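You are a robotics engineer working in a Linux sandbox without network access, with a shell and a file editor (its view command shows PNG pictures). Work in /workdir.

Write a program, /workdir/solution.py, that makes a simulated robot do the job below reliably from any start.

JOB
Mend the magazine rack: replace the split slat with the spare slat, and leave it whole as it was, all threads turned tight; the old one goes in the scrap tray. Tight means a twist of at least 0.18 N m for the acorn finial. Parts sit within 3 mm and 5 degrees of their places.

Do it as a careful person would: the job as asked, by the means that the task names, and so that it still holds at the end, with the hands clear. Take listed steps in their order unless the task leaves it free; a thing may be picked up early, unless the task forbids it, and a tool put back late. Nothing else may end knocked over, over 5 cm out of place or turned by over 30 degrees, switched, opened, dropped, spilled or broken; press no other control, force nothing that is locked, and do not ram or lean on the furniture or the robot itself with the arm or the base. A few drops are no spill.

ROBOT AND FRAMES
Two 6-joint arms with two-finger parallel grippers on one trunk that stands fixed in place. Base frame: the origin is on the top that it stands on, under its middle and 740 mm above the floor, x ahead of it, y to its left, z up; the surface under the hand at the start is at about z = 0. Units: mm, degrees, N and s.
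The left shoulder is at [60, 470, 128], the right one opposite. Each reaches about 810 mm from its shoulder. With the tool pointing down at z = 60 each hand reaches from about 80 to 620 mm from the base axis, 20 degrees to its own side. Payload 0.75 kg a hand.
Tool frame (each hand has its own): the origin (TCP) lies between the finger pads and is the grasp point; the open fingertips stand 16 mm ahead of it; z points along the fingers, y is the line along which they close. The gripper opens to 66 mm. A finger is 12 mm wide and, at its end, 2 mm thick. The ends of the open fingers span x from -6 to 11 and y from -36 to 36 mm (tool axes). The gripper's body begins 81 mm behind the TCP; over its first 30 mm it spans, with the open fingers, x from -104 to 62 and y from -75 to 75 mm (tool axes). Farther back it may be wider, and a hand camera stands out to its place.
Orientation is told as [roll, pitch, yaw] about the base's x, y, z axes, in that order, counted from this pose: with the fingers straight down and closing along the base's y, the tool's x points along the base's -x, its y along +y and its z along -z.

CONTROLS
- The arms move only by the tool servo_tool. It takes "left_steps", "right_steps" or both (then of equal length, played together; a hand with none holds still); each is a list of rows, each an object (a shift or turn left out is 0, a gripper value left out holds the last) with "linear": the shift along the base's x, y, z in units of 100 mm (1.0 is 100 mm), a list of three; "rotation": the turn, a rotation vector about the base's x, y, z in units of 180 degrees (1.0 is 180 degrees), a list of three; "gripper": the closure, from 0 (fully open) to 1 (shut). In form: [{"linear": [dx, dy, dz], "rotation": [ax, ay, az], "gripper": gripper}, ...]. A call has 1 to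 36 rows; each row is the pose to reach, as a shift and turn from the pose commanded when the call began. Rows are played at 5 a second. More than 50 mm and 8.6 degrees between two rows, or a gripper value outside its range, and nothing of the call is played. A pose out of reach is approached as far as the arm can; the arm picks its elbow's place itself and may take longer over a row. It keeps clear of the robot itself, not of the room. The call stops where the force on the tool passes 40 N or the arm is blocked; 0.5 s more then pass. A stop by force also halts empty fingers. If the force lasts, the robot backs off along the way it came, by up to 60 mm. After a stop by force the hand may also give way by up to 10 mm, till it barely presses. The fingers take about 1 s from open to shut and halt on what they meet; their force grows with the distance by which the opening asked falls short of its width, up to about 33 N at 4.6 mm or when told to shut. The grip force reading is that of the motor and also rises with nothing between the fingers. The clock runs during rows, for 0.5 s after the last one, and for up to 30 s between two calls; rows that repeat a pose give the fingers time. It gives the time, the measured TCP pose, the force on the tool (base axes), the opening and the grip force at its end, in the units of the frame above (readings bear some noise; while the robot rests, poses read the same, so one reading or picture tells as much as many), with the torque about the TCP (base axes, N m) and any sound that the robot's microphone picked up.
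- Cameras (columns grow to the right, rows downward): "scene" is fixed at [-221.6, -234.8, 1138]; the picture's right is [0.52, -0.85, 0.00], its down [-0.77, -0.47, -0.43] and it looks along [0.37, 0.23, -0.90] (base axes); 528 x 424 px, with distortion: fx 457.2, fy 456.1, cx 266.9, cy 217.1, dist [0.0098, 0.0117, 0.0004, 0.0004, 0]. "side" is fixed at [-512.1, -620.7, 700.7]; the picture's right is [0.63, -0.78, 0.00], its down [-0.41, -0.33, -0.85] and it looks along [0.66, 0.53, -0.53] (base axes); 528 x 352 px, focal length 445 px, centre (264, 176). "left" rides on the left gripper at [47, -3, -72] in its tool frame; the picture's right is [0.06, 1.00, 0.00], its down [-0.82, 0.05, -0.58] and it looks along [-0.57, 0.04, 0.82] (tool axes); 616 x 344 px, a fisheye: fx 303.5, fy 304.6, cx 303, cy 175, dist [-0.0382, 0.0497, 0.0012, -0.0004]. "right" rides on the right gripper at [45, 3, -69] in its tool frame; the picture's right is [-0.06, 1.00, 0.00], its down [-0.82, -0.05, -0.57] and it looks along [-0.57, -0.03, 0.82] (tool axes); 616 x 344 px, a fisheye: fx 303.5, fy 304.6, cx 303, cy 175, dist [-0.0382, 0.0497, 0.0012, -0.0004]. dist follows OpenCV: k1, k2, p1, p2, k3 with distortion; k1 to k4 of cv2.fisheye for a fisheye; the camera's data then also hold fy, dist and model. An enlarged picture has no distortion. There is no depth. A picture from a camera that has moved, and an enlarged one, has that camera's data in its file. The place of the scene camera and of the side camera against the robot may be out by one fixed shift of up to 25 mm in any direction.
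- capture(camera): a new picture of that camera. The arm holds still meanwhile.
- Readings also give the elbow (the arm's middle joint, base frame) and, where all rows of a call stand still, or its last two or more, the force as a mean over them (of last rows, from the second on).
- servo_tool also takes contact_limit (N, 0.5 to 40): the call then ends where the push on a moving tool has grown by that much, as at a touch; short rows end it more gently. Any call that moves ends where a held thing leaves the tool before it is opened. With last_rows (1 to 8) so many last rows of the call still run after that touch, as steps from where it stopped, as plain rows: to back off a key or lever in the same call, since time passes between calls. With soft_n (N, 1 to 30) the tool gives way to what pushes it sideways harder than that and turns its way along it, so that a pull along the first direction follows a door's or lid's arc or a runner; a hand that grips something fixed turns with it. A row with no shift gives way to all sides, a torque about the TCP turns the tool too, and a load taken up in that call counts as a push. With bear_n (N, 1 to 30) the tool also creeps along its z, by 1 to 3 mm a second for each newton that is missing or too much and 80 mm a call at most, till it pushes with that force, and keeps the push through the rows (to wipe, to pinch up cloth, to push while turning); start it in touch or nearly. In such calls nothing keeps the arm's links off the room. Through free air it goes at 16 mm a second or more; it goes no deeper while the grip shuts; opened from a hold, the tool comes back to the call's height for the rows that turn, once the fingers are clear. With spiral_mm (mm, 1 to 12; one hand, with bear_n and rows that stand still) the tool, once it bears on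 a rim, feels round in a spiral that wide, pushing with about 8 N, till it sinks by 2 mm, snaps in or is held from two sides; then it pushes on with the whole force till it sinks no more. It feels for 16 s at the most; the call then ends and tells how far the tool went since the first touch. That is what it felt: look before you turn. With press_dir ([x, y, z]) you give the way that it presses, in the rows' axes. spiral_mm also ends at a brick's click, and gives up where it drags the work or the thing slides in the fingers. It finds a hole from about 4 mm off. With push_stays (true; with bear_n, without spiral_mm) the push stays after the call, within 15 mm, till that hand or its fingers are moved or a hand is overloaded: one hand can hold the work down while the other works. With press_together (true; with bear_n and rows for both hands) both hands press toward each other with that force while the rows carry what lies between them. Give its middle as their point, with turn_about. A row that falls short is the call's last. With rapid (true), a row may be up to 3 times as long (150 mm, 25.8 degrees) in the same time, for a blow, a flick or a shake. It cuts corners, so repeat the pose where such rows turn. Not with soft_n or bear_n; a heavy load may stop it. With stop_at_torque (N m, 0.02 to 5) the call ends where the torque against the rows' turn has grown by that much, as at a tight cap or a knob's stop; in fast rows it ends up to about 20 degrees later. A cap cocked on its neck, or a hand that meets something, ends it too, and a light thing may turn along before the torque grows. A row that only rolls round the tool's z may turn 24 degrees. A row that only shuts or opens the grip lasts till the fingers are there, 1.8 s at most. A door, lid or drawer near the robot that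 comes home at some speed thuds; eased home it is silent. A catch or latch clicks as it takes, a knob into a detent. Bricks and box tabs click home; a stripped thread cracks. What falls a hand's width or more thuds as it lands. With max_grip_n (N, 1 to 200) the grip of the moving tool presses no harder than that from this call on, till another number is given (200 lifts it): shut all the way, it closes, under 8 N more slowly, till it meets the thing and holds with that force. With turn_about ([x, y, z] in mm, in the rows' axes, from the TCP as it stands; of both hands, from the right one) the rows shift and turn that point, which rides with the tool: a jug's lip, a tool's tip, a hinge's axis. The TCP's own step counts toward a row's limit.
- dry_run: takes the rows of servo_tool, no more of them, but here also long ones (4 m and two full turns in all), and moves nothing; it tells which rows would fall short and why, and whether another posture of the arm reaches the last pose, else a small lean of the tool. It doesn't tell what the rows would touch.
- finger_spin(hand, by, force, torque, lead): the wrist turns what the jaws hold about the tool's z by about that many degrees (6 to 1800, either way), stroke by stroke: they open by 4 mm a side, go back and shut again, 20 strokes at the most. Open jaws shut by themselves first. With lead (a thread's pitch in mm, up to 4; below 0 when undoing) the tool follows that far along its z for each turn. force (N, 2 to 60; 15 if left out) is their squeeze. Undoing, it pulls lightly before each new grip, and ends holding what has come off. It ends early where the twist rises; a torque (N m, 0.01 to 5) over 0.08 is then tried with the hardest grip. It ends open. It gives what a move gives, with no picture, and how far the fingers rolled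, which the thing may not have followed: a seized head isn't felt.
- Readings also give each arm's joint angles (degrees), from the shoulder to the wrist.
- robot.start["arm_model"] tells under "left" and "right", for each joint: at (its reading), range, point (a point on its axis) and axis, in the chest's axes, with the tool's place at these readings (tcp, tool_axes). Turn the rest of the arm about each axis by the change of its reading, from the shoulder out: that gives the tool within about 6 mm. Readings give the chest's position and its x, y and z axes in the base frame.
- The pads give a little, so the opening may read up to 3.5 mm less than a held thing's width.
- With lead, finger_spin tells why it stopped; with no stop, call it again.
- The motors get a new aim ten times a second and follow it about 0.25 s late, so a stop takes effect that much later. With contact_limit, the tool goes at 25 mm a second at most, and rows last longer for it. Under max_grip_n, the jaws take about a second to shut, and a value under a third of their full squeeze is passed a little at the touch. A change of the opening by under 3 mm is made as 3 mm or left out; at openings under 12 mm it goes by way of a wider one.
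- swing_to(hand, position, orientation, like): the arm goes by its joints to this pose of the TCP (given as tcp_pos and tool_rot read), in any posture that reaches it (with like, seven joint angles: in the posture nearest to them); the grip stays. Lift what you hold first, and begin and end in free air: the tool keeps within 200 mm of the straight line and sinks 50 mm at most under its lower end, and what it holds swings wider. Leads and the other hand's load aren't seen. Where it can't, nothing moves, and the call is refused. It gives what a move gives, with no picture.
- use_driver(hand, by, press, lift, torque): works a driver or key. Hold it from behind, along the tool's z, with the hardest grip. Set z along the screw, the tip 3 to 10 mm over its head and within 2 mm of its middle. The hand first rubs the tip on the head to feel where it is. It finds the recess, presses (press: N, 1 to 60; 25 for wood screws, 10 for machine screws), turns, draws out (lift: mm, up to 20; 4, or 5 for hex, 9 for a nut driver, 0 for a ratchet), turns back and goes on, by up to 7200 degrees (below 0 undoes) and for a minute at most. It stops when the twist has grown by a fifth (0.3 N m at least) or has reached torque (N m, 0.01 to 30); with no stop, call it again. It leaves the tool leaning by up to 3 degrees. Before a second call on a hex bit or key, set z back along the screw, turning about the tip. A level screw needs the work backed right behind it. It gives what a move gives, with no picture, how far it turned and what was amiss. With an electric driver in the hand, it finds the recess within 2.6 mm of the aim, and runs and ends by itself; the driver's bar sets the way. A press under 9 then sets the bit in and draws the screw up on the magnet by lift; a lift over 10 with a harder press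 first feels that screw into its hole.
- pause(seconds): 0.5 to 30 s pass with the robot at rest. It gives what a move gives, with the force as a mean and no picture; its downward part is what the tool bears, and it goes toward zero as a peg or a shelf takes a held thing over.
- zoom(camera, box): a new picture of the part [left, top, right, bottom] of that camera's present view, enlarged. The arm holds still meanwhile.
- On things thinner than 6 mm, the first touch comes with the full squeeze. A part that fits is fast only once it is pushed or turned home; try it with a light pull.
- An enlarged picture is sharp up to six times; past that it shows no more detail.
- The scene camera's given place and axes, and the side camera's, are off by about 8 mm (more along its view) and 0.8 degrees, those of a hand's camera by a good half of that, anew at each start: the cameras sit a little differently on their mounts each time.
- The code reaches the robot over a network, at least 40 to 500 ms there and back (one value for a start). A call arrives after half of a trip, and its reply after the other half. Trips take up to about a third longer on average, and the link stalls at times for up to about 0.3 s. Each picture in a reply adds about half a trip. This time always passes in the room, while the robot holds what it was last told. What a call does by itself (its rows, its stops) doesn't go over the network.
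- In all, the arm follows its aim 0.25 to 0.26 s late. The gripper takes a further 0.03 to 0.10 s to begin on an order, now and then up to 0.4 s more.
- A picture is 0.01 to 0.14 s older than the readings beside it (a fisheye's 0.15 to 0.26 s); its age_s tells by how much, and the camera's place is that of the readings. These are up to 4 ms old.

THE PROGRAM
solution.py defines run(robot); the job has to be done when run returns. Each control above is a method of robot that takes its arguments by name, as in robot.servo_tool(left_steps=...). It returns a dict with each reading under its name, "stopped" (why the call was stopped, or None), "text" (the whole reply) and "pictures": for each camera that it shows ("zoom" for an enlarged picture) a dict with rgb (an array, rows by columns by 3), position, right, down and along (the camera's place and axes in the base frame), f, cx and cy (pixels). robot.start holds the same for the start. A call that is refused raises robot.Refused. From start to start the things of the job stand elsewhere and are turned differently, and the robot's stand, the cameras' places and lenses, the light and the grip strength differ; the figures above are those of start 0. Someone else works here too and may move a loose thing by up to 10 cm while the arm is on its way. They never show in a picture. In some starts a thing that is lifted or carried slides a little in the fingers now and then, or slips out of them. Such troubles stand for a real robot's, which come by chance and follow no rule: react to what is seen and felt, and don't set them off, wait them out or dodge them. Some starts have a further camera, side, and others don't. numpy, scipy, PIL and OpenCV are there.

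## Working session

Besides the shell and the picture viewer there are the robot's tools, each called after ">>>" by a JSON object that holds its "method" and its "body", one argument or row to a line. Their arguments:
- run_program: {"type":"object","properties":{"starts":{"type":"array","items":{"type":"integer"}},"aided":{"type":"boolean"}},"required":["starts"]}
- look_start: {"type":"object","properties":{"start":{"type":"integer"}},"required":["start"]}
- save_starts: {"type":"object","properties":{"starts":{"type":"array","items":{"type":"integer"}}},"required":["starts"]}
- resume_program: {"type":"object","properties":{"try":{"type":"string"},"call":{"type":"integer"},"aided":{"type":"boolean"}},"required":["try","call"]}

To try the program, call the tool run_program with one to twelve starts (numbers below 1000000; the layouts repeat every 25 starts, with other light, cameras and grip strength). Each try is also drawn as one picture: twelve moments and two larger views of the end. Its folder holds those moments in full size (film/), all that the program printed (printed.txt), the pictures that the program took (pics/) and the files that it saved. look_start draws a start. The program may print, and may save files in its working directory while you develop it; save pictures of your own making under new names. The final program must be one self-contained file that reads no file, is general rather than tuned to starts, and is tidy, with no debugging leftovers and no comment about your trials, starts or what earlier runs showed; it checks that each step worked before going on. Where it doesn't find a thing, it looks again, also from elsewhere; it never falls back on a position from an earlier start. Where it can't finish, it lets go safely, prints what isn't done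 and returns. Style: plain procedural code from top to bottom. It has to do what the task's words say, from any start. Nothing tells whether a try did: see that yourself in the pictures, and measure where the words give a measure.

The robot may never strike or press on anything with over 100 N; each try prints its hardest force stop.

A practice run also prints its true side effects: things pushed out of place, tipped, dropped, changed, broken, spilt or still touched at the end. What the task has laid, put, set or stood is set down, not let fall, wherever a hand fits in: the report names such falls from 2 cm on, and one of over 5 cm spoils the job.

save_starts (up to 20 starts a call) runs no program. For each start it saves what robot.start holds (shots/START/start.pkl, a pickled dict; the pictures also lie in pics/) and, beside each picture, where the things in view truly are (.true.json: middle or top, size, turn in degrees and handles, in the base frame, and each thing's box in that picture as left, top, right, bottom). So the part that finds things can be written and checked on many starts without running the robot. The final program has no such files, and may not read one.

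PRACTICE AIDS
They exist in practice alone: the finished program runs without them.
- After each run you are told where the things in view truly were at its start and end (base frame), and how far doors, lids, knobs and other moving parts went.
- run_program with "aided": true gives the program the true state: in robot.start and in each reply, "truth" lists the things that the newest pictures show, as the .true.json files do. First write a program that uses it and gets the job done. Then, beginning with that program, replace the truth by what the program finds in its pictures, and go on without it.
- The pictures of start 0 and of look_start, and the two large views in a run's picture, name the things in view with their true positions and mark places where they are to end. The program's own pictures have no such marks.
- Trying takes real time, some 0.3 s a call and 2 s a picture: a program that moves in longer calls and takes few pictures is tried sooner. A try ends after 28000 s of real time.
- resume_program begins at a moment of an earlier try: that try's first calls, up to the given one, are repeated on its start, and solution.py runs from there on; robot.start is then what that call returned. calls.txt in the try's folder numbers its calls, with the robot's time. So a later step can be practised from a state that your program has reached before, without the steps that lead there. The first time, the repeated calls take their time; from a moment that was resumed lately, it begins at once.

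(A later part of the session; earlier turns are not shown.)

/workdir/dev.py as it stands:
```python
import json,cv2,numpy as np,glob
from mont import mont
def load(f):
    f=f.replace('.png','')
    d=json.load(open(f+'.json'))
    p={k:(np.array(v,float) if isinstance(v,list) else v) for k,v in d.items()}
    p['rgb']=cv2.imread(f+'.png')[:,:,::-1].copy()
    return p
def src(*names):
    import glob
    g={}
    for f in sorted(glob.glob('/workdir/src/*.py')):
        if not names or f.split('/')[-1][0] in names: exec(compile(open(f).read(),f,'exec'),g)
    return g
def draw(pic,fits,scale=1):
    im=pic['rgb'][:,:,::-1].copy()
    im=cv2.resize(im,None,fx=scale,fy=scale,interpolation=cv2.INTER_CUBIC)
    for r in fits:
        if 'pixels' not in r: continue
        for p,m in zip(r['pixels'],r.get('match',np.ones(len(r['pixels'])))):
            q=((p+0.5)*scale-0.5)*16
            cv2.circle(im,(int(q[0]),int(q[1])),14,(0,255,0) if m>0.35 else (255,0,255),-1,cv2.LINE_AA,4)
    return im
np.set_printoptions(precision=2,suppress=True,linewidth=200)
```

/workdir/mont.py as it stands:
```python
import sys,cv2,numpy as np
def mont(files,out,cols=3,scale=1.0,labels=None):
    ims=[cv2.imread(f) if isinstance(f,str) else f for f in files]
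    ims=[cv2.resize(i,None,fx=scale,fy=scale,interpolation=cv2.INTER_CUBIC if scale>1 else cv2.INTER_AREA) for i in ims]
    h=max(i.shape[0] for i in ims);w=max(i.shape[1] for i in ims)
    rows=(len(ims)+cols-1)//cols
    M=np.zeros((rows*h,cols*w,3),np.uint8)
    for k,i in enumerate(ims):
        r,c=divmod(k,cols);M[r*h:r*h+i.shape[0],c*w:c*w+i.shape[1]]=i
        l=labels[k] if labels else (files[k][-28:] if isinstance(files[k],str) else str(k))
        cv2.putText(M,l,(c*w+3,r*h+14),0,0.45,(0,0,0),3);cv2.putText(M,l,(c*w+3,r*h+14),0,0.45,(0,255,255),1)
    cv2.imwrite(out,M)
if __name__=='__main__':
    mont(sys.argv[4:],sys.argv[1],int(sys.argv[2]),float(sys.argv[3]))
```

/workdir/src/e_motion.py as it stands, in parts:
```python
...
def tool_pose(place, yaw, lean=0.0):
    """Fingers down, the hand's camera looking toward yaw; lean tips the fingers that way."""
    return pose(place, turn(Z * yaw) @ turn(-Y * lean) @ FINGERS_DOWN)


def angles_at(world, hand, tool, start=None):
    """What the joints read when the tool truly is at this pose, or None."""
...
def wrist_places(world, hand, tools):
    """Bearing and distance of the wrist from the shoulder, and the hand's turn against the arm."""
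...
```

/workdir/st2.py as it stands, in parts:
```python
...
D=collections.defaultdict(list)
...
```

```bash
cd /workdir && cat src/c_things.py src/b_fit.py devrun.py build.py src/_head.txt
```

```text
# ---------------------------------------------------------------- the shapes of the things

HAND_BODY = [block(*spans, ROBOT) for spans in (
    ((-32, 32), (-76, 76), (-112, -78)), ((-106, -25), (-26, 26), (-145, -80)),
    ((30, 64), (-18, 18), (-100, -58)), ((-40, 40), (-40, 40), (-235, -110)))]


def finger_solids(opening):
    """The two blades of a gripper in its tool frame, then all that lies behind them."""
    blade = [(7.7, 0, 16), (7.7, 2, 16), (-2, 0, 16), (-2, 2, 16), (15, 3.6, -20), (15, 17.5, -20),
             (-29.5, 7.7, -60), (-29.5, 25, -60), (15, 7.7, -60)]
    bulge = [(18 + 11 * np.cos(a), y, -30 + 11 * np.sin(a)) for a in np.arange(8) * np.pi / 4 for y in (5, 33)]
    root = [(x, y, z) for x in (-20, 20) for y, z in ((12, -25), (20, -25), (12, -60), (40, -60))]
    return [solid((np.array(shape) + Y * opening / 2) * [1, side, 1], ROBOT)
            for shape in (blade, bulge, root) for side in (-1, 1)] + HAND_BODY


# A slat's frame has its origin in the middle, y along it and z up; so has the rail's.
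SLAT_END, SLAT_HEIGHT = 130.0, 24.85
SLAT = [block((-6, 6), (-108, 108), (-9.4, 9.4), ASH, 0.6)] + [
    solid([(x, side * y, up * z) for x in (-6, 6) for up in (-1, 1)
           for y, z in ((108, 10.4), (110, 12.4), (128, 12.4), (130, 10.4))], ASH, 0.4) for side in (-1, 1)]
RAIL = [block((-16, 16), (-156, 156), (-8, 8), WALNUT, 1.0)]
# A finial's frame has its origin in the middle of its foot.
FINIAL = [lathed(profile, WALNUT) for profile in (
    [(11, 0), (11, 3.8), (9.2, 7.6)], [(9.2, 7.6), (11.2, 12.5)],
    [(11.2, 12.5), (14.1, 15.2), (14.1, 26.2), (10.7, 33.1), (3.6, 38)])]
TRAY_FLOOR = 4.0
TRAY = [block((-60, 60), (-155, 155), (0, TRAY_FLOOR), RED)] + [
    block(xs, ys, (TRAY_FLOOR, 35), RED) for side in (-1, 1)
    for xs, ys in (((side * 57, side * 60), (-155, 155)), ((-57, 57), (side * 152, side * 155)))]
# The leaflet leans back on a stand; its frame has its origin under the middle of its lower edge.
LEAFLET = placed([block((0, 1.5), (-210, 210), (0, 303), PAPER)], shift(2, 0, 3) @ spin(Y * 30))

# The rack's frame has its origin on the bench, under the middle of the side that comes apart; x points
# to the other side.
DEPTH, POST_Y, POST_TOP, RAIL_TOP, STUD_TOP, SLAT_FLOOR = 124.0, 136.0, 196.0, 212.0, 222.7, 44.0
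LOOSE_GAP, PITCH = 6.0, 1.0
STUD = [lathed([(2.9, POST_TOP), (2.9, STUD_TOP - 1.2), (1.9, STUD_TOP)], STEEL, 12)]


def kind(name):
    return name.split()[-1]


def slat_seat(level):
    return shift(z=SLAT_FLOOR + (level + 0.5) * SLAT_HEIGHT)


# Where each part that comes off belongs, from the first to come off to the last.
SEATS = {"right finial": shift(0, -POST_Y, RAIL_TOP), "left finial": shift(0, POST_Y, RAIL_TOP),
         "top rail": shift(z=POST_TOP + 8), **{f"number {level + 1} slat": slat_seat(level) for level in range(5, -1, -1)}}


def rack_solids(fitted):
    """The frame of the rack with those of its parts that are fitted."""
    slats = sum(kind(name) == "slat" for name in fitted)
    parts = [block((7, DEPTH - 7), (-126, 126), (18, 24), ASH)]
    for x in (0, DEPTH):
        parts.append(block((x - 7, x + 7), (-122, 122), (18, 44), WALNUT, 1.0))
    for side, finial in ((-1, "right finial"), (1, "left finial")):
        y = side * POST_Y
        parts.append(block((DEPTH - 14, DEPTH + 14), (y - 14, y + 14), (0, POST_TOP), WALNUT, 1.0))
        parts.append(block((-14, 14), (side * 130.8, side * 150), (0, POST_TOP), WALNUT, 1.0))
        parts += [block(xs, (side * 122, side * 130.8), (0, POST_TOP), WALNUT, 1.0) for xs in ((-14, -6.3), (6.3, 14))]
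        parts += [block((14, DEPTH - 14), (y - 7, y + 7), zs, WALNUT, 1.0) for zs in ((18, 44), (156, 182))]
        parts.append(block((DEPTH / 2 - 20, DEPTH / 2 + 20), (y - 4, y + 4), (44, 156), ASH, 0.5))
        parts += placed(FINIAL, shift(DEPTH, y, RAIL_TOP))
        parts += placed(FINIAL, SEATS[finial]) if finial in fitted else placed(STUD, shift(y=y))
    parts += placed(RAIL, shift(DEPTH, 0, POST_TOP + 8))
    parts += [block((x - 6, x + 6), (-130, 130), (47, SLAT_FLOOR + count * SLAT_HEIGHT - 3), ASH, 0.6)
              for x, count in ((0, slats), (DEPTH, 6)) if count]
    if "top rail" in fitted:
        parts += placed(RAIL, SEATS["top rail"])
    elif slats:
        parts += placed(SLAT[1:], slat_seat(slats - 1))
    return parts


# For each kind of thing: one convex solid that holds it, the height of its origin when it stands on the
# bench, and its stuff with the flat patches (frame, half width, half length) by which it is spotted.
BULK = {"slat": block((-6, 6), (-130, 130), (-12.4, 12.4), ASH), "rail": RAIL[0],
        "finial": block((-14, 14), (-14, 14), (0, 38), WALNUT), "tray": block((-60, 60), (-155, 155), (0, 35), RED),
        "rack": block((-16, DEPTH + 16), (-156, 156), (0, 250), WALNUT),
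        "leaflet": solid([(x, y, z) for y in (-210, 210) for x, z in ((0, 0), (193, 0), (150, 266), (160, 266))], PAPER)}
STANDS_AT = {"slat": 12.4, "rail": 8.0, "finial": 0.0, "tray": 0.0, "rack": 0.0, "leaflet": 0.0}
PATCHES = {"slat": (ASH, [(shift(z=3), 2, 124)]), "rail": (WALNUT, [(shift(z=4), 11, 150)]),
           "finial": (WALNUT, [(shift(z=20), 7, 7)]), "tray": (RED, [(shift(z=20), 52, 147)]),
           "rack": (WALNUT, [(shift(x, 0, 206), 11, 150) for x in (0, DEPTH)]),
           "leaflet": (PAPER, [(shift(78, 0, 134) @ spin(-Y * 60), 144, 203)])}
BARS = ("slat", "rail")
# The opening that the fingers read on each kind of part, and the height of the grip over its origin.
WIDTH = {"slat": 10.8, "rail": 31.1, "finial": 26.2}
GRIP_HEIGHT = {"slat": 8.0, "rail": 10.5, "finial": 25.0}
SHAPES = {"slat": SLAT, "rail": RAIL, "finial": FINIAL, "tray": TRAY, "leaflet": LEAFLET}


def edge_points(solids, spacing=20.0):
    return np.vstack([np.linspace(first, last, int(np.linalg.norm(last - first) / spacing) + 2)
                      for part in solids for first, last in part["ends"]])

# ---------------------------------------------------------------- convex solids and their outlines

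AIR, WALNUT, ASH, STEEL, RED, PAPER, ROBOT = range(7)


def solid(corners, stuff, bevel=0.0):
    corners = np.asarray(corners, float)
    hull = ConvexHull(corners)
    planes, face = np.unique(hull.equations.round(4) + 0.0, axis=0, return_inverse=True)
    ends, faces = [], []
    for facet, neighbours in enumerate(hull.neighbors):
        for k, other in enumerate(neighbours):
            if face[facet] < face[other]:
                ends.append(corners[np.delete(hull.simplices[facet], k)])
                faces.append((face[facet], face[other]))
    return {"planes": planes, "ends": np.array(ends), "faces": np.array(faces), "stuff": stuff, "bevel": bevel}


def block(xs, ys, zs, stuff, bevel=0.0):
    return solid([(x, y, z) for x in xs for y in ys for z in zs], stuff, bevel)


def lathed(profile, stuff, sides=20):
    angles = np.arange(sides) * 2 * np.pi / sides
    return solid([(r * np.cos(a), r * np.sin(a), z) for r, z in profile for a in angles], stuff)


def placed(solids, frame):
    result = []
    for part in solids:
        planes = part["planes"] @ inverse(frame)
        result.append(dict(part, planes=planes, ends=carry(frame, part["ends"])))
    return result


def cast(solids, rays):
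    """Distance, stuff and face normal of what each ray from the origin meets first."""
    distance = np.full(len(rays), 1e6)
    stuff = np.full(len(rays), AIR)
    normal = np.zeros((len(rays), 3))
    for part in solids:
        planes = part["planes"]
        rate = rays @ planes[:, :3].T
        reach = -planes[:, 3] / np.where(np.abs(rate) < 1e-9, 1e-9, rate)
        entries = np.where(rate < -1e-9, reach, -1e9)
        entry = entries.max(1)
        hit = (entry < np.where(rate >= -1e-9, reach, 1e9).min(1)) & (entry > 0) & (entry < distance)
        distance[hit], stuff[hit] = entry[hit], part["stuff"]
        normal[hit] = planes[entries[hit].argmax(1), :3]
    return distance, stuff, normal


def outline(picture, solids, others, spacing):
    """Points on the edges of solids (camera's axes) that should show, and the stuff on each side."""
    points, tangents, owners = [], [], []
    for number, part in enumerate(solids):
        facing = part["planes"][part["faces"], 3] > 0
        normals = part["planes"][part["faces"], :3]
        sharp = np.sum(normals[:, 0] * normals[:, 1], 1) < 0.6
        rim = facing[:, 0] != facing[:, 1]
        keep = rim | (facing[:, 0] & sharp)
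        start, span = part["ends"][keep, 0], np.diff(part["ends"][keep], axis=1)[:, 0]
        angle = np.linalg.norm(unit(start + span) - unit(start), axis=1)
        count = np.clip(np.round(angle * picture["f"] / spacing), 1, 150).astype(int)
        edge = np.repeat(np.arange(len(count)), count)
        share = (np.arange(len(edge)) - np.repeat(np.cumsum(count) - count, count) + 0.5) / count[edge]
        near, far = (np.linalg.norm(p, axis=1)[edge] for p in (start, start + span))
        share = share * near / (share * near + (1 - share) * far)
        point, tangent = start[edge] + span[edge] * share[:, None], unit(span)[edge]
        both = normals[keep].sum(1)[edge]
        outward = unit(np.cross(point, tangent))
        outward *= np.sign(np.sum(outward * both, 1))[:, None]
        rounding = np.where(rim[keep][edge, None], outward, unit(both)) - both
        points.append(point + part["bevel"] * rounding)
        tangents.append(tangent)
        owners.append(np.column_stack([point, np.full(len(edge), number)]))
    points, tangents, owners = np.vstack(points), np.vstack(tangents), np.vstack(owners)
    keep = inside(picture, project(picture, points), 4) & (points[:, 2] > 15)
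    points, tangents, owners = points[keep], tangents[keep], owners[keep]
    corners = owners[:, :3]
    depth = np.linalg.norm(corners, axis=1)
    across = unit(np.cross(corners, tangents))
    gap = across * (depth * 1.2 / picture["f"])[:, None]
    scene = solids + others
    seen = cast(scene, unit(corners))[0] > depth - 0.6
    (d0, s0, n0), (d1, s1, n1) = (cast(scene, unit(corners + sign * gap)) for sign in (-1, 1))
    flush = (s0 == s1) & (np.sum(n0 * n1, 1) > 0.9) & (np.abs(d0 - d1) < 0.15 * depth)
    fingers = np.array([part["stuff"] == ROBOT for part in solids])[owners[:, 3].astype(int)]
    keep = seen & ~flush & np.where(fingers, s0 != s1, (s0 != ROBOT) & (s1 != ROBOT)) & (np.minimum(d0, d1) < depth + 30)
    return {"points": points[keep], "tangents": tangents[keep], "across": across[keep],
            "before": s0[keep], "behind": s1[keep], "owner": owners[keep, 3].astype(int)}


# ---------------------------------------------------------------- fitting outlines to a picture

# Typical brightness, redness and yellowness of each stuff, against the bench.
LOOKS = np.array([[0, 0, 0], [-0.7, 0.35, 0.15], [0.0, 0.12, 0.35], [0, 0, -0.1], [-0.5, 1.0, -0.05], [0.4, -0.03, -0.08],
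                  [-1.2, 0, -0.1]])
CHANNEL_WEIGHT = np.array([1.0, 2.5, 2.0])


def edge_evidence(picture, edges, reach):
    """Looks across each expected edge; gives its pixel, its normal, and the places and strengths of steps."""
    points = edges["points"]
    pixels = project(picture, points)
    along = unit(project(picture, points + 0.2 * edges["tangents"]) - pixels)
    normal = along[:, ::-1] * [1, -1]
    normal *= np.sign(np.sum(normal * (project(picture, points + 0.2 * edges["across"]) - pixels), 1))[:, None]
    steps = np.arange(-reach - 3, reach + 4)
    line = pixels[:, None] + steps[:, None] * normal[:, None]
    rows = np.array([sample(colours(picture), line + k * along[:, None]) for k in (-2, 0, 2)])
    level = gaussian_filter1d(rows.mean(0), 0.9, axis=1) + 14
    steep = gaussian_filter1d(rows.mean(0), 0.9, axis=1, order=1)
    slope = steep / level @ SHADES * CHANNEL_WEIGHT
    size = np.linalg.norm(slope, axis=2)
    steep = np.linalg.norm(steep @ SHADES * CHANNEL_WEIGHT, axis=2)
    askew = gaussian_filter1d(rows[2] - rows[0], 0.9, axis=1) / level @ SHADES * CHANNEL_WEIGHT
    askew = np.linalg.norm(askew, axis=2) / 4
    expected = unit((LOOKS[edges["behind"]] - LOOKS[edges["before"]]) * CHANNEL_WEIGHT)
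    agreement = np.einsum("nsc,nc->ns", unit(slope), expected)
    trust = np.where((edges["before"] == edges["behind"])[:, None], 0.35, np.clip(0.55 + 0.6 * agreement, 0.15, 1))
    strength = trust * size ** 2 / (size ** 2 + 0.05 ** 2) * np.exp(-(askew / (0.4 * size + 1e-6)) ** 2)
    left, middle, right = steep[:, 2:-4], steep[:, 3:-3], steep[:, 4:-2]
    peak = (middle >= left) & (middle > right) & inside(picture, line[:, 3:-3], 2)
    place = steps[3:-3] + 0.5 * (left - right) / np.minimum(left - 2 * middle + right, -1e-6)
    strength = np.where(peak, strength[:, 3:-3], 0)
    best = np.argsort(-strength, axis=1)[:, :2 + reach // 3]
    return pixels, normal, np.take_along_axis(place, best, 1), np.take_along_axis(strength, best, 1)


def support(moves, places, strengths, blur):
    """How well edges that are moved by so many pixels meet a step, and the steps that they meet."""
    match = strengths * np.exp(-0.5 * ((places - moves[..., None]) / blur) ** 2)
    best = match.argmax(-1)[..., None]
    return np.take_along_axis(match, best, -1)[..., 0], np.take_along_axis(np.broadcast_to(places, match.shape), best, -1)[..., 0]


def settle(slopes, places, strengths, guesses, centre, blurs, worth):
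    """Climbs from each guess to the nearest best fit; gives the best of them and its information."""
    for blur in blurs:
        weight, target = support(guesses @ slopes.T, places, strengths, blur)
        weight = weight * worth / blur ** 2
        information = np.einsum("gn,ni,nj->gij", weight, slopes, slopes, optimize=True) + np.eye(len(centre))
        guesses = np.linalg.solve(information, ((weight * target) @ slopes + centre)[..., None])[..., 0]
    scores = support(guesses @ slopes.T, places, strengths, blurs[-1])[0].sum(1) * worth
    best = np.argmax(scores - 0.5 * np.sum((guesses - centre) ** 2, 1))
    return guesses[best], information[best]


def fit(picture, solids, guess, freedom, others=(), spacing=6.0, worth=0.25):
    """Fits the pose of solids in the camera's axes.

    The columns of freedom are the steps (see nudged) by which the guess may well be wrong.
    Gives the pose, the share of the outline that was found, and the covariance of the step."""
    random = np.random.default_rng(0)
    state = np.zeros(freedom.shape[1])
    spread = np.eye(len(state))
    result = {"pose": guess, "share": 0.0, "count": 0, "cover": freedom @ freedom.T}
    for stage in range(5):
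        frame = nudged(guess, freedom @ state)
        edges = outline(picture, placed(solids, frame), list(others), spacing)
        if len(edges["points"]) < 8:
            return result
        own = carry(inverse(frame), edges["points"])
        flow = np.stack([project(picture, carry(nudged(guess, freedom @ (state + step)), own))
                         for step in 0.01 * np.eye(len(state))], -1)
        flow = (flow - project(picture, edges["points"])[..., None]) / 0.01
        doubt = np.percentile(np.linalg.norm(flow @ spread, axis=(1, 2)), 70)
        reach = int(np.clip(2.5 * doubt + 2, 4, 60))
        pixels, normal, places, strengths = edge_evidence(picture, edges, reach)
        slopes = np.einsum("nc,nck->nk", normal, flow)
        guesses = np.zeros((1, len(state)))
        if doubt > 1.5:
            trials = np.vstack([guesses, random.normal(size=(2500, len(state))) @ spread.T])
            few = random.permutation(len(slopes))[:250]
            grid = np.arange(-reach, reach + 1.0)
            blur = max(1.5, doubt / 6)
            table = support(np.repeat(grid[:, None], len(few), 1), places[few], strengths[few], blur)[0]
            index = np.clip(np.round(trials @ slopes[few].T).astype(int) + reach, 0, 2 * reach)
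            rank = np.argsort(-table[index, np.arange(len(few))].sum(1))
            guesses = np.vstack([guesses, trials[rank[:24]]])
        blurs = np.geomspace(max(1.2, doubt / 5), 0.8, 12)
        step, information = settle(slopes, places, strengths, guesses, -state, blurs, worth)
        state = state + step
        spread = spread * min(0.35, 4 / max(doubt, 1e-3))
        if doubt <= 1.5 and np.abs(slopes @ step).max() < 1.5:
            break
    match = support(slopes @ step, places, strengths, 0.9)[0]
    ideal = np.where(edges["before"] == edges["behind"], 0.35, 1.0)
    return {"pose": nudged(guess, freedom @ state), "share": match.sum() / ideal.sum(), "count": match.sum(),
            "cover": freedom @ np.linalg.inv(information) @ freedom.T,
            "edges": edges, "pixels": pixels + normal * (slopes @ step)[:, None], "match": match / ideal,
            "miss": support(slopes @ step, places, strengths, 2.0)[1] - slopes @ step, "normal": normal}
"""Development harness: loads src/*.py and supplies tracing."""
import glob,pickle,cv2,numpy as np,time
from dev import draw
np.set_printoptions(precision=2,suppress=True,linewidth=220)
G={}
LOG=[None];N=[0]
def log(*a):
    if LOG[0] is None: LOG[0]=open('log.txt','w')
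    print(*a,file=LOG[0],flush=True)
def TRACE(world,picture,name,found,step,surprise,good):
    N[0]+=1
    cam=world['parent']['picture']
    log('  see %03d'%N[0],cam,'f%d'%picture['f'],name,'share %.2f n %d'%(found['share'],found['count']),'step',step,'sur %.1f'%surprise,'sd',np.sqrt(np.abs(np.diag(found['cover']))),'' if good else 'REJECTED')
    cv2.imwrite('fit%03d.jpg'%N[0],draw(picture,[found]))
def MOVED(world,hand,goal,stopped,change,angles,lag):
    T=G['located'](world,hand);r=world['reading']
    log('mv %.0f'%r['clock'],hand[0],goal[:3,3].round(1),'err',(T[:3,3]-goal[:3,3]).round(1),G['turn_of'](T[:3,:3]@goal[:3,:3].T).round(1),'dq',(world['angles'][hand]-angles).round(1),'F',r[hand+'_contact_force'],'o',r[hand+'_opening'],stopped or '','' if world['sure'][hand] else '?')
G.update(TRACE=TRACE,MOVED=MOVED,log=log)
for f in sorted(glob.glob('/workdir/src/*.py')): exec(compile(open(f).read(),f,'exec'),G)
_fit=G['fit']
def fit(picture,solids,guess,freedom,others=(),spacing=6.0):
    r=_fit(picture,solids,guess,freedom,others,spacing)
    if os.path.exists('/workdir/DUMP'):
        with open('fits.pkl','ab') as o: pickle.dump((N[0]+1,CALLS[0],{k:v for k,v in picture.items() if k not in('rgb','colours')},solids,guess,freedom,others,spacing,r['pose'],r['share']),o)
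    return r
G['fit']=fit
def save(world,name):
    pickle.dump({k:v for k,v in world.items() if k!='robot'},open(name+'.pkl','wb'))
    log('SAVED',name,'clock',world['reading']['clock'])
def restore(robot,path):
    w=pickle.load(open(path,'rb'));w['robot']=robot
    return w
G.update(save=save,restore=restore)
def truth(reply,name):
    t=reply['truth'];t=t['things'] if isinstance(t,dict) else t
    return [x for x in t if x['name']==name]
G['truth']=truth

import traceback,types,json,os
CALLS=[0]
def proxy(robot,hook=None):
    P=types.SimpleNamespace(start=robot.start,Refused=robot.Refused)
    def wrap(n):
        f=getattr(robot,n)
        def g(**k):
            CALLS[0]+=1
            r=f(**k)
            LAST[0]=r
            if r.get('truth'):
                t=r['truth'];t=t['things'] if isinstance(t,dict) else t
                with open('truth.jsonl','a') as o: o.write(json.dumps([CALLS[0],N[0],[(x['name'],x['centre'],x['yaw'],x.get('tilt')) for x in t if 'centre' in x]])+'\n')
            if r.get('stopped'): log('STOPPED call',CALLS[0],r['stopped'])
            if r.get('sound') or 'heard' in r.get('text','') or 'microphone' in r.get('text',''): log('SOUND',r.get('sound'),[l for l in r['text'].split('\n') if 'heard' in l or 'sound' in l or 'microphone' in l])
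            return r
        return g
    for n in ('servo_tool','capture','zoom','swing_to','dry_run','finger_spin','pause'): setattr(P,n,wrap(n))
    return P
LAST=[None]
G['traceback']=traceback
def drive(robot,resume=None,until=99,after=None,hook=None):
    """resume: path of a stepNN.pkl; hook(world,k) is called before step k"""
    P=proxy(robot); k=[0]; first=0
    if resume:
        w=restore(P,resume); first=w['_step']; CALLS[0]=w['_call']; G['new_world']=lambda r: w
    f=G['persist']
    def g(world,words,*a):
        k[0]+=1
        if k[0]<=first: return True
        if k[0]>until: raise StopIteration
        if hook: hook(world,k[0])
        log('=== STEP',k[0],words,'call',CALLS[0],'clock',world['reading']['clock'])
        r=f(world,words,*a)
        world['_step']=k[0];world['_call']=CALLS[0]
        save(world,'step%02d'%k[0]); log('   at call',CALLS[0])
        return r
    G['persist']=g
    try: G['run'](P)
    except StopIteration: print('until',k[0]-1,'call',CALLS[0])
    except Exception as e:
        log(traceback.format_exc()); print('CRASH step',k[0],'call',CALLS[0],repr(e)[:300])
"""Builds the self-contained program: python3 build.py [out]"""
import glob,re,sys
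text=open('/workdir/src/_head.txt').read()+''.join(open(f).read() for f in sorted(glob.glob('/workdir/src/*.py')))
lines=[l for l in text.split('\n') if not re.match(r'\s*(log|TRACE|MOVED)\(',l)]
text=re.sub(r'\n{4,}','\n\n\n','\n'.join(lines)).rstrip()+'\n'
text=re.sub(r'\n+(# -{20})',r'\n\n\n\1',text)
open(sys.argv[1] if len(sys.argv)>1 else '/workdir/solution.py','w').write(text)
"""Mends the magazine rack.

The rack is slid to where both arms reach the side with the split slat. The finials, the top rail and the slats
above the split one are taken off and stood on the bench, the split slat is laid in the scrap tray, the spare one
and all the rest are fitted, the finials are turned tight, and the rack is slid back.

Things are placed by fitting their outlines to pictures. While one hand feeds a part in, the other one watches.
"""
```

```bash
cd /workdir && cat dev_solution.py ed.py && cp -r src src_v6 && cat > t27.py <<'E'
import pickle,numpy as np,sys
sys.path.insert(0,'/workdir')
import os; os.chdir('/tmp')
import devrun; G=devrun.G; globals().update(G)
w=pickle.load(open('/workdir/runs/028_start16/step09.pkl','rb')) if os.path.exists('/workdir/runs/028_start16/step09.pkl') else None
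print(w['models']['left']['range'])
for z in (290,320,340):
  for lean in (-15,0,15):
    row=[]
    for d in range(150,620,40):
        t=tool_pose((60+d,470,z),0,lean)
        a=angles_at(w,'left',t)
        row.append('%4.0f/%3.0f'%(a[4],wrist_places(w,'left',t)[1]) if a is not None else '    none')
    print(z,lean,' '.join(row))
print(list(range(150,620,40)))
E
python3 t27.py; ls runs | tail -15
```

```text
import sys; sys.path.insert(0,'/workdir')
import devrun
def run(robot): devrun.drive(robot)
def sub(f,a,b,c=1):
    f='/workdir/src/'+f if '/' not in f else f
    s=open(f).read(); assert a in s,(f,a); open(f,'w').write(s.replace(a,b,c))
def cut(f,a,b,new):
    f='/workdir/src/'+f if '/' not in f else f
    s=open(f).read(); i=s.index(a); j=s.index(b,i) if b else len(s); open(f,'w').write(s[:i]+new+s[j:])
[[-175.0, 175.0], [-104.0, 70.0], [0.0, 0.0], [2.0, 178.0], [-175.0, 175.0], [-105.0, 126.0], [-175.0, 175.0]]
290 -15  118/408  116/430  115/453  115/479  117/507  120/536  124/567  136/599     none     none     none     none
290 0  107/392  104/409  103/429  102/452  102/477  103/504  105/532  109/562  118/593     none     none     none
290 15   96/369   92/381   89/397   87/417   85/439   85/464   86/490   88/519   91/549   98/580     none     none
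320 -15  123/435  122/455  121/477  121/502  123/528  127/557  133/586     none     none     none     none     none
320 0  113/420  110/436  108/454  107/476  108/500  109/526  112/553  118/582     none     none     none     none
320 15  101/398   97/409   94/424   92/443   91/464   91/487   92/513   94/540   99/569  109/599     none     none
340 -15  127/453  125/472  125/494  126/517  128/543  132/571  142/599     none     none     none     none     none
340 0  116/438  114/454  112/472  111/493  112/516  114/541  117/567  126/596     none     none     none     none
340 15  104/417  101/428   98/443   96/460   95/480   95/503   96/528   99/554  105/582     none     none     none
[150, 190, 230, 270, 310, 350, 390, 430, 470, 510, 550, 590]
027_start2
027_start5
027_start9
028_start10
028_start11
028_start12
028_start13
028_start14
028_start15
028_start16
028_start18
028_start19
028_start2
028_start8
028_start9
```

```bash
cd /workdir && cat st2.py && python3 st2.py 025 028 2>&1 | tail -30
```

```text
import re,glob,sys,collections,numpy as np
D=collections.defaultdict(list)
for f in sorted(sum([glob.glob('runs/%s_start*/log.txt'%r) for r in sys.argv[1:]],[])):
    step='';holder=None
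    for l in open(f):
        m=re.match(r'=== STEP (\d+)',l)
        if m: step=int(m[1])
        m=re.match(r'mv \d+ (\w) .* o ([\d.]+)',l)
        if m and (9<float(m[2])<13 or 24<float(m[2])<33): holder=m[1]
        elif m and m[1]==holder: holder=None
        m=re.match(r'  see (\d+) (\w+) camera f(\d+) (.*) share ([\d.]+) n (\d+) step \[(.*?)\] sur ([\d.]+)',l)
        if m and holder and step>=10 and m[4].split()[-1] in('slat','rail','finial','rack'):
            D[(m[4].split()[-1],'holder' if m[2][0]==holder else 'viewer','zoom' if m[3]!='303' and int(m[3])>330 else 'wide')].append((float(m[5]),int(m[6]),f.split('/')[1],m[1],np.abs(np.array(m[7].split(),float))))
for k in sorted(D):
    v=[x for x in D[k] if x[2] not in('028_start10','028_start16')]
    s=np.array([x[0] for x in v]); st=np.array([x[4] for x in v])
    print(k,len(v),'share pct',np.percentile(s,[0,1,5,25,50,90]).round(2),'step99',np.percentile(st,99,axis=0).round(1),'max',st.max(0).round(1),[(x[2][4:],x[3]) for x in sorted(v,key=lambda x:x[0])[:2]])
('finial', 'holder', 'wide') 160 share pct [0.3  0.33 0.4  0.53 0.59 0.84] step99 [0.1 0.7 0.5 0.4 0.2 0. ] max [0.1 0.8 0.6 0.5 0.2 0. ] [('start6', '374'), ('start6', '380')]
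('finial', 'viewer', 'wide') 160 share pct [0.11 0.14 0.16 0.23 0.29 0.39] step99 [0.2 1.4 1.4 0.5 0.1 0. ] max [0.2 1.6 1.5 0.6 0.2 0. ] [('start7', '355'), ('start9', '374')]
('finial', 'viewer', 'zoom') 160 share pct [0.18 0.22 0.29 0.39 0.47 0.56] step99 [0.8 1.4 1.3 1.  0.6 0. ] max [0.9 1.5 2.1 1.2 0.8 0. ] [('start11', '430'), ('start14', '374')]
('rack', 'holder', 'wide') 644 share pct [0.16 0.44 0.47 0.54 0.59 0.65] step99 [3.4 1.8 0.9 0.2 0.2 1.2] max [5.9 2.7 1.2 0.2 0.3 2.3] [('start1', '355'), ('start4', '367')]
('rack', 'holder', 'zoom') 323 share pct [0.19 0.33 0.44 0.57 0.65 0.84] step99 [0.9 1.1 0.6 0.1 0.1 0.2] max [1.  1.3 0.9 0.2 0.1 0.3] [('start4', '134'), ('start8', '118')]
('rack', 'viewer', 'wide') 629 share pct [0.25 0.31 0.47 0.5  0.53 0.57] step99 [1.6 2.3 0.5 0.1 0.1 0.5] max [3.1 3.  0.8 0.1 0.1 1. ] [('start7', '373'), ('start1', '399')]
('rack', 'viewer', 'zoom') 536 share pct [0.28 0.38 0.42 0.47 0.51 0.56] step99 [1.2 1.  1.  0.2 0.1 0.2] max [1.4 1.2 1.2 0.2 0.1 0.2] [('start12', '366'), ('start15', '440')]
('rail', 'holder', 'wide') 94 share pct [0.38 0.38 0.4  0.45 0.52 0.71] step99 [0.4 2.9 1.6 1.1 0.3 0.4] max [0.4 2.9 1.6 2.2 0.4 0.4] [('start6', '315'), ('start19', '281')]
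('rail', 'holder', 'zoom') 59 share pct [0.32 0.33 0.34 0.38 0.4  0.44] step99 [0.5 0.8 1.1 0.9 0.8 0.2] max [0.6 0.9 1.2 0.9 0.8 0.2] [('start19', '267'), ('start15', '367')]
('rail', 'viewer', 'wide') 77 share pct [0.55 0.55 0.56 0.61 0.65 0.7 ] step99 [0.4 6.2 2.2 2.  0.2 0.2] max [0.5 7.4 2.2 2.1 0.2 0.2] [('start5', '278'), ('start6', '297')]
('rail', 'viewer', 'zoom') 59 share pct [0.47 0.48 0.51 0.57 0.61 0.64] step99 [1.1 3.  1.6 0.2 0.7 0.2] max [1.3 3.2 1.8 0.2 0.7 0.3] [('start11', '318'), ('start13', '287')]
('slat', 'holder', 'wide') 420 share pct [0.19 0.42 0.48 0.59 0.66 0.78] step99 [0.3 5.5 2.3 1.4 1.2 0.4] max [ 0.6  9.8 11.7  9.5  1.7  0.9] [('start11', '109'), ('start12', '104')]
('slat', 'holder', 'zoom') 264 share pct [0.37 0.4  0.46 0.55 0.62 0.71] step99 [0.3 4.7 1.7 1.  1.8 0.2] max [0.4 7.2 3.1 1.7 2.  0.2] [('start3', '207'), ('start1', '294')]
('slat', 'viewer', 'wide') 392 share pct [0.   0.09 0.25 0.43 0.49 0.58] step99 [0.3 6.8 6.5 3.1 0.6 0.3] max [ 0.8 10.2  8.4  3.8  1.3  1. ] [('start5', '158'), ('start4', '137')]
('slat', 'viewer', 'zoom') 317 share pct [0.04 0.15 0.2  0.36 0.43 0.53] step99 [1.2 9.1 7.2 3.3 1.1 0.6] max [ 1.5 15.2  7.8  7.2  1.5  1.4] [('start4', '139'), ('start8', '111')]
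```

```bash
cd /workdir && cat >> st2.py <<'E'
v=sorted(D[('slat','viewer','zoom')],key=lambda x:(x[2],x[3]))
import itertools
for r,g in itertools.groupby(v,key=lambda x:x[2]):
    print(r,' '.join('%s:%.2f'%(x[3],x[0]) for x in g))
E
python3 st2.py 025 028 | tail -24
```

```text
('rail', 'viewer', 'zoom') 59 share pct [0.47 0.48 0.51 0.57 0.61 0.64] step99 [1.1 3.  1.6 0.2 0.7 0.2] max [1.3 3.2 1.8 0.2 0.7 0.3] [('start11', '318'), ('start13', '287')]
('slat', 'holder', 'wide') 420 share pct [0.19 0.42 0.48 0.59 0.66 0.78] step99 [0.3 5.5 2.3 1.4 1.2 0.4] max [ 0.6  9.8 11.7  9.5  1.7  0.9] [('start11', '109'), ('start12', '104')]
('slat', 'holder', 'zoom') 264 share pct [0.37 0.4  0.46 0.55 0.62 0.71] step99 [0.3 4.7 1.7 1.  1.8 0.2] max [0.4 7.2 3.1 1.7 2.  0.2] [('start3', '207'), ('start1', '294')]
('slat', 'viewer', 'wide') 392 share pct [0.   0.09 0.25 0.43 0.49 0.58] step99 [0.3 6.8 6.5 3.1 0.6 0.3] max [ 0.8 10.2  8.4  3.8  1.3  1. ] [('start5', '158'), ('start4', '137')]
('slat', 'viewer', 'zoom') 317 share pct [0.04 0.15 0.2  0.36 0.43 0.53] step99 [1.2 9.1 7.2 3.3 1.1 0.6] max [ 1.5 15.2  7.8  7.2  1.5  1.4] [('start4', '139'), ('start8', '111')]
025_start0 114:0.30 118:0.30 122:0.32 130:0.41 138:0.45 155:0.39 163:0.46 171:0.56 188:0.37 196:0.47 204:0.43 212:0.43 220:0.49 228:0.51 236:0.46 244:0.49 252:0.49 260:0.45 268:0.46 276:0.54 297:0.39 305:0.46 313:0.60
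025_start1 123:0.28 127:0.30 131:0.26 139:0.39 147:0.43 155:0.45 172:0.37 180:0.41 188:0.53 205:0.36 213:0.45 221:0.48 238:0.34 242:0.37 250:0.48 258:0.43 266:0.44 274:0.45 282:0.49 290:0.59
025_start3 113:0.33 117:0.33 121:0.32 129:0.42 137:0.38 145:0.41 162:0.39 170:0.45 178:0.45 186:0.56 203:0.37 211:0.44 219:0.57 236:0.36 244:0.43 252:0.48 260:0.57
025_start4 123:0.30 127:0.32 131:0.29 139:0.04 143:0.42 151:0.32 155:0.41 163:0.38 171:0.43 188:0.34 192:0.35 200:0.44 208:0.45 216:0.51 237:0.36 245:0.18 249:0.48 257:0.46 265:0.53 286:0.41 294:0.46 302:0.47
025_start5 120:0.30 124:0.29 128:0.28 136:0.38 144:0.41 152:0.44 169:0.38 177:0.46 185:0.49 193:0.59 210:0.35 218:0.48 226:0.63 243:0.35 247:0.36 255:0.45 263:0.64
025_start6 119:0.37 127:0.46 135:0.44 143:0.45 160:0.32 164:0.33 168:0.34 176:0.44 184:0.44 192:0.56 209:0.34 213:0.35 221:0.46 229:0.51 250:0.33 254:0.33 258:0.35 266:0.45 274:0.57
025_start7 114:0.30 118:0.28 122:0.16 130:0.40 138:0.42 146:0.40 154:0.43 171:0.31 175:0.39 183:0.43 191:0.48 199:0.55 216:0.37 224:0.45 232:0.60 249:0.35 257:0.46 265:0.66
028_start10 135:0.30 139:0.28 143:0.27 151:0.02 155:0.03 159:0.05 167:0.02 171:0.02 175:0.30 183:0.01 187:0.05 191:0.38 199:0.06 203:0.30 207:0.31 215:0.06 219:0.06 223:0.07 231:0.25 235:0.24 239:0.27 247:0.30 251:0.27 255:0.31 263:0.10 267:0.06 271:0.47 279:0.40 287:0.38
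028_start11 114:0.29 118:0.29 122:0.15 130:0.36 138:0.48 146:0.48 154:0.48 171:0.27 175:0.29 179:0.32 187:0.46 195:0.54 212:0.33 216:0.35 224:0.47 232:0.48 240:0.53 257:0.34 261:0.35 269:0.47 277:0.57
028_start12 113:0.27 117:0.18 121:0.18 129:0.40 137:0.39 145:0.41 153:0.43 170:0.36 178:0.47 186:0.61 203:0.38 211:0.47 219:0.46 240:0.39 248:0.44 256:0.59
028_start13 115:0.29 119:0.30 123:0.18 131:0.40 139:0.43 147:0.43 155:0.41 172:0.40 180:0.47 188:0.56 205:0.41 213:0.44 221:0.53 238:0.40 246:0.46 254:0.47 262:0.47 270:0.56
028_start14 106:0.28 110:0.20 114:0.26 122:0.41 130:0.46 138:0.43 146:0.43 163:0.41 171:0.46 179:0.58 196:0.40 204:0.46 212:0.59 229:0.40 237:0.44 245:0.50
028_start15 103:0.29 107:0.17 111:0.20 119:0.42 127:0.36 135:0.42 152:0.34 156:0.46 164:0.48 172:0.48 180:0.49 188:0.46 196:0.45 204:0.46 212:0.50 220:0.53 228:0.52 245:0.47 253:0.45 261:0.47 269:0.48 277:0.45 285:0.51 293:0.51 314:0.46 322:0.48 330:0.52
028_start16 116:0.30 120:0.22 124:0.27 132:0.39 140:0.40 148:0.45
028_start18 109:0.30 113:0.15 117:0.15 125:0.40 133:0.38 141:0.45 158:0.33 162:0.38 170:0.44 178:0.51 199:0.35 207:0.46 215:0.52 232:0.38 240:0.41 248:0.57
028_start19 107:0.30 111:0.17 115:0.17 123:0.42 131:0.40 139:0.41 156:0.37 164:0.45 172:0.57 189:0.39 197:0.45 205:0.45 213:0.58 230:0.37 238:0.45 246:0.43
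028_start2 107:0.34 111:0.34 115:0.23 123:0.41 131:0.45 139:0.44 156:0.36 164:0.50 172:0.50 180:0.61 197:0.35 201:0.37 209:0.49 217:0.50 234:0.38 242:0.45 250:0.55
028_start8 107:0.29 111:0.14 115:0.17 123:0.41 131:0.40 139:0.40 156:0.31 160:0.40 168:0.46 176:0.52 193:0.38 201:0.45 209:0.53 226:0.33 230:0.41 238:0.44 246:0.50
028_start9 117:0.18 121:0.27 125:0.28 133:0.44 141:0.46 149:0.46 157:0.44 174:0.41 182:0.45 190:0.59 207:0.39 215:0.43 223:0.41 231:0.53 248:0.40 256:0.46 264:0.62
```

```bash
cd /workdir && python3 mont.py v/m.png 3 0.9 runs/028_start8/fit107.jpg runs/028_start8/fit111.jpg runs/028_start8/fit123.jpg runs/028_start8/fit156.jpg runs/028_start9/fit117.jpg runs/028_start10/fit135.jpg runs/028_start8/fit105.jpg runs/028_start8/fit117.jpg runs/028_start8/fit119.jpg; grep -E "see (10[3-9]|11[0-9]|12[0-7]) " runs/028_start8/log.txt | cut -c1-170
```

```text
  see 103 right camera f303 spare slat share 0.76 n 57 step [-0.    0.91  0.3  -0.22 -0.02  0.14] sur 0.6 sd [0.15 3.77 0.47 0.45 0.97 0.08] 
  see 104 left camera f303 rack share 0.53 n 270 step [-1.68 -1.04  0.54 -0.01  0.1  -0.  ] sur 1.5 sd [0.25 0.32 0.28 0.07 0.09 0.08] 
  see 105 left camera f303 spare slat share 0.27 n 14 step [-0.24  5.89  0.13 -0.14 -0.    0.04] sur 1.0 sd [0.87 1.99 1.   0.58 0.65 0.27] REJECTED
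  see 106 left camera f762 rack share 0.52 n 220 step [-0.75 -0.02  0.01  0.04  0.05 -0.08] sur 1.4 sd [0.2  0.33 0.18 0.04 0.07 0.04] 
  see 107 left camera f762 spare slat share 0.29 n 34 step [-0.4   5.8   0.04  0.19 -0.06  0.04] sur 1.0 sd [0.45 1.12 0.3  0.14 0.51 0.15] REJECTED
  see 108 left camera f303 rack share 0.53 n 270 step [ 0.17 -0.01  0.09  0.    0.02  0.02] sur 0.6 sd [0.22 0.27 0.23 0.06 0.08 0.06] 
  see 109 left camera f303 spare slat share 0.30 n 15 step [-0.14  6.03  0.5   0.06  0.1   0.11] sur 0.4 sd [0.95 3.14 1.05 0.68 1.8  0.63] REJECTED
  see 110 left camera f762 rack share 0.52 n 219 step [-0.36 -0.02  0.01  0.02  0.02 -0.03] sur 0.8 sd [0.18 0.28 0.16 0.04 0.06 0.03] 
  see 111 left camera f762 spare slat share 0.14 n 18 step [ 0.23  7.63 -4.95  2.5  -0.81 -0.09] sur 0.8 sd [0.64 1.6  0.47 0.22 1.06 0.24] REJECTED
  see 112 left camera f303 rack share 0.52 n 267 step [0.2  0.   0.06 0.   0.01 0.02] sur 0.6 sd [0.21 0.25 0.22 0.06 0.07 0.06] 
  see 113 left camera f303 spare slat share 0.28 n 14 step [ 0.09  2.73  0.79 -0.31 -0.33  0.98] sur 0.5 sd [1.2  3.83 1.13 0.69 2.61 0.67] REJECTED
  see 114 left camera f762 rack share 0.52 n 218 step [-0.27 -0.05 -0.    0.02  0.02 -0.02] sur 0.7 sd [0.18 0.26 0.15 0.04 0.06 0.03] 
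  see 115 left camera f762 spare slat share 0.17 n 22 step [-0.15  0.98 -6.07  2.19 -0.98  1.44] sur 0.8 sd [0.64 1.6  0.41 0.21 1.14 0.22] REJECTED
  see 116 right camera f303 rack share 0.60 n 86 step [-0.9  -0.49 -0.75 -0.05  0.1   0.08] sur 1.5 sd [0.41 0.54 0.4  0.11 0.11 0.14] 
  see 117 right camera f303 spare slat share 0.61 n 44 step [-0.    9.76  0.52  0.84  0.13 -0.18] sur 0.3 sd [0.47 8.71 0.59 0.76 3.26 0.1 ] 
  see 118 right camera f846 rack share 0.20 n 3 step [-0.34 -0.05  0.12  0.   -0.02  0.06] sur 1.0 sd [0.5  0.66 0.45 0.12 0.12 0.14] REJECTED
  see 119 right camera f846 spare slat share 0.55 n 56 step [-0.01  3.17  0.27  0.05 -0.09 -0.05] sur 0.6 sd [0.26 2.27 0.35 0.34 1.88 0.06] 
  see 120 left camera f303 rack share 0.54 n 262 step [ 0.29 -0.42  0.11 -0.04 -0.    0.04] sur 0.5 sd [0.23 0.3  0.25 0.06 0.08 0.08] 
  see 121 left camera f303 spare slat share 0.43 n 18 step [ 0.76 -1.82 -0.96 -0.38 -0.3  -0.02] sur 1.5 sd [0.61 1.69 0.83 0.48 1.59 0.2 ] 
  see 122 left camera f1098 rack share 0.50 n 169 step [-0.64  0.13 -0.21  0.01  0.02 -0.05] sur 1.3 sd [0.19 0.27 0.22 0.06 0.06 0.03] 
  see 123 left camera f1098 spare slat share 0.41 n 56 step [-0.69 -1.79 -0.59 -0.15  0.32 -0.03] sur 1.4 sd [0.43 0.81 0.48 0.21 0.57 0.17] 
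  see 124 right camera f303 rack share 0.56 n 85 step [ 0.06 -0.32 -0.04 -0.04 -0.04  0.08] sur 0.7 sd [0.32 0.47 0.26 0.11 0.1  0.13] 
  see 125 right camera f303 spare slat share 0.64 n 44 step [-0.01  0.23  0.76  0.5   0.02 -0.04] sur 0.9 sd [0.15 1.3  0.52 0.39 0.98 0.08] 
  see 126 right camera f1211 rack share 0.58 n 66 step [-0.82  0.67  0.6   0.1   0.01  0.09] sur 3.0 sd [0.34 0.39 0.22 0.09 0.09 0.12] 
  see 127 right camera f1211 spare slat share 0.66 n 66 step [-0.03  0.91  0.2   0.42 -0.24  0.01] sur 0.9 sd [0.11 1.02 0.25 0.18 0.8  0.04] 
```

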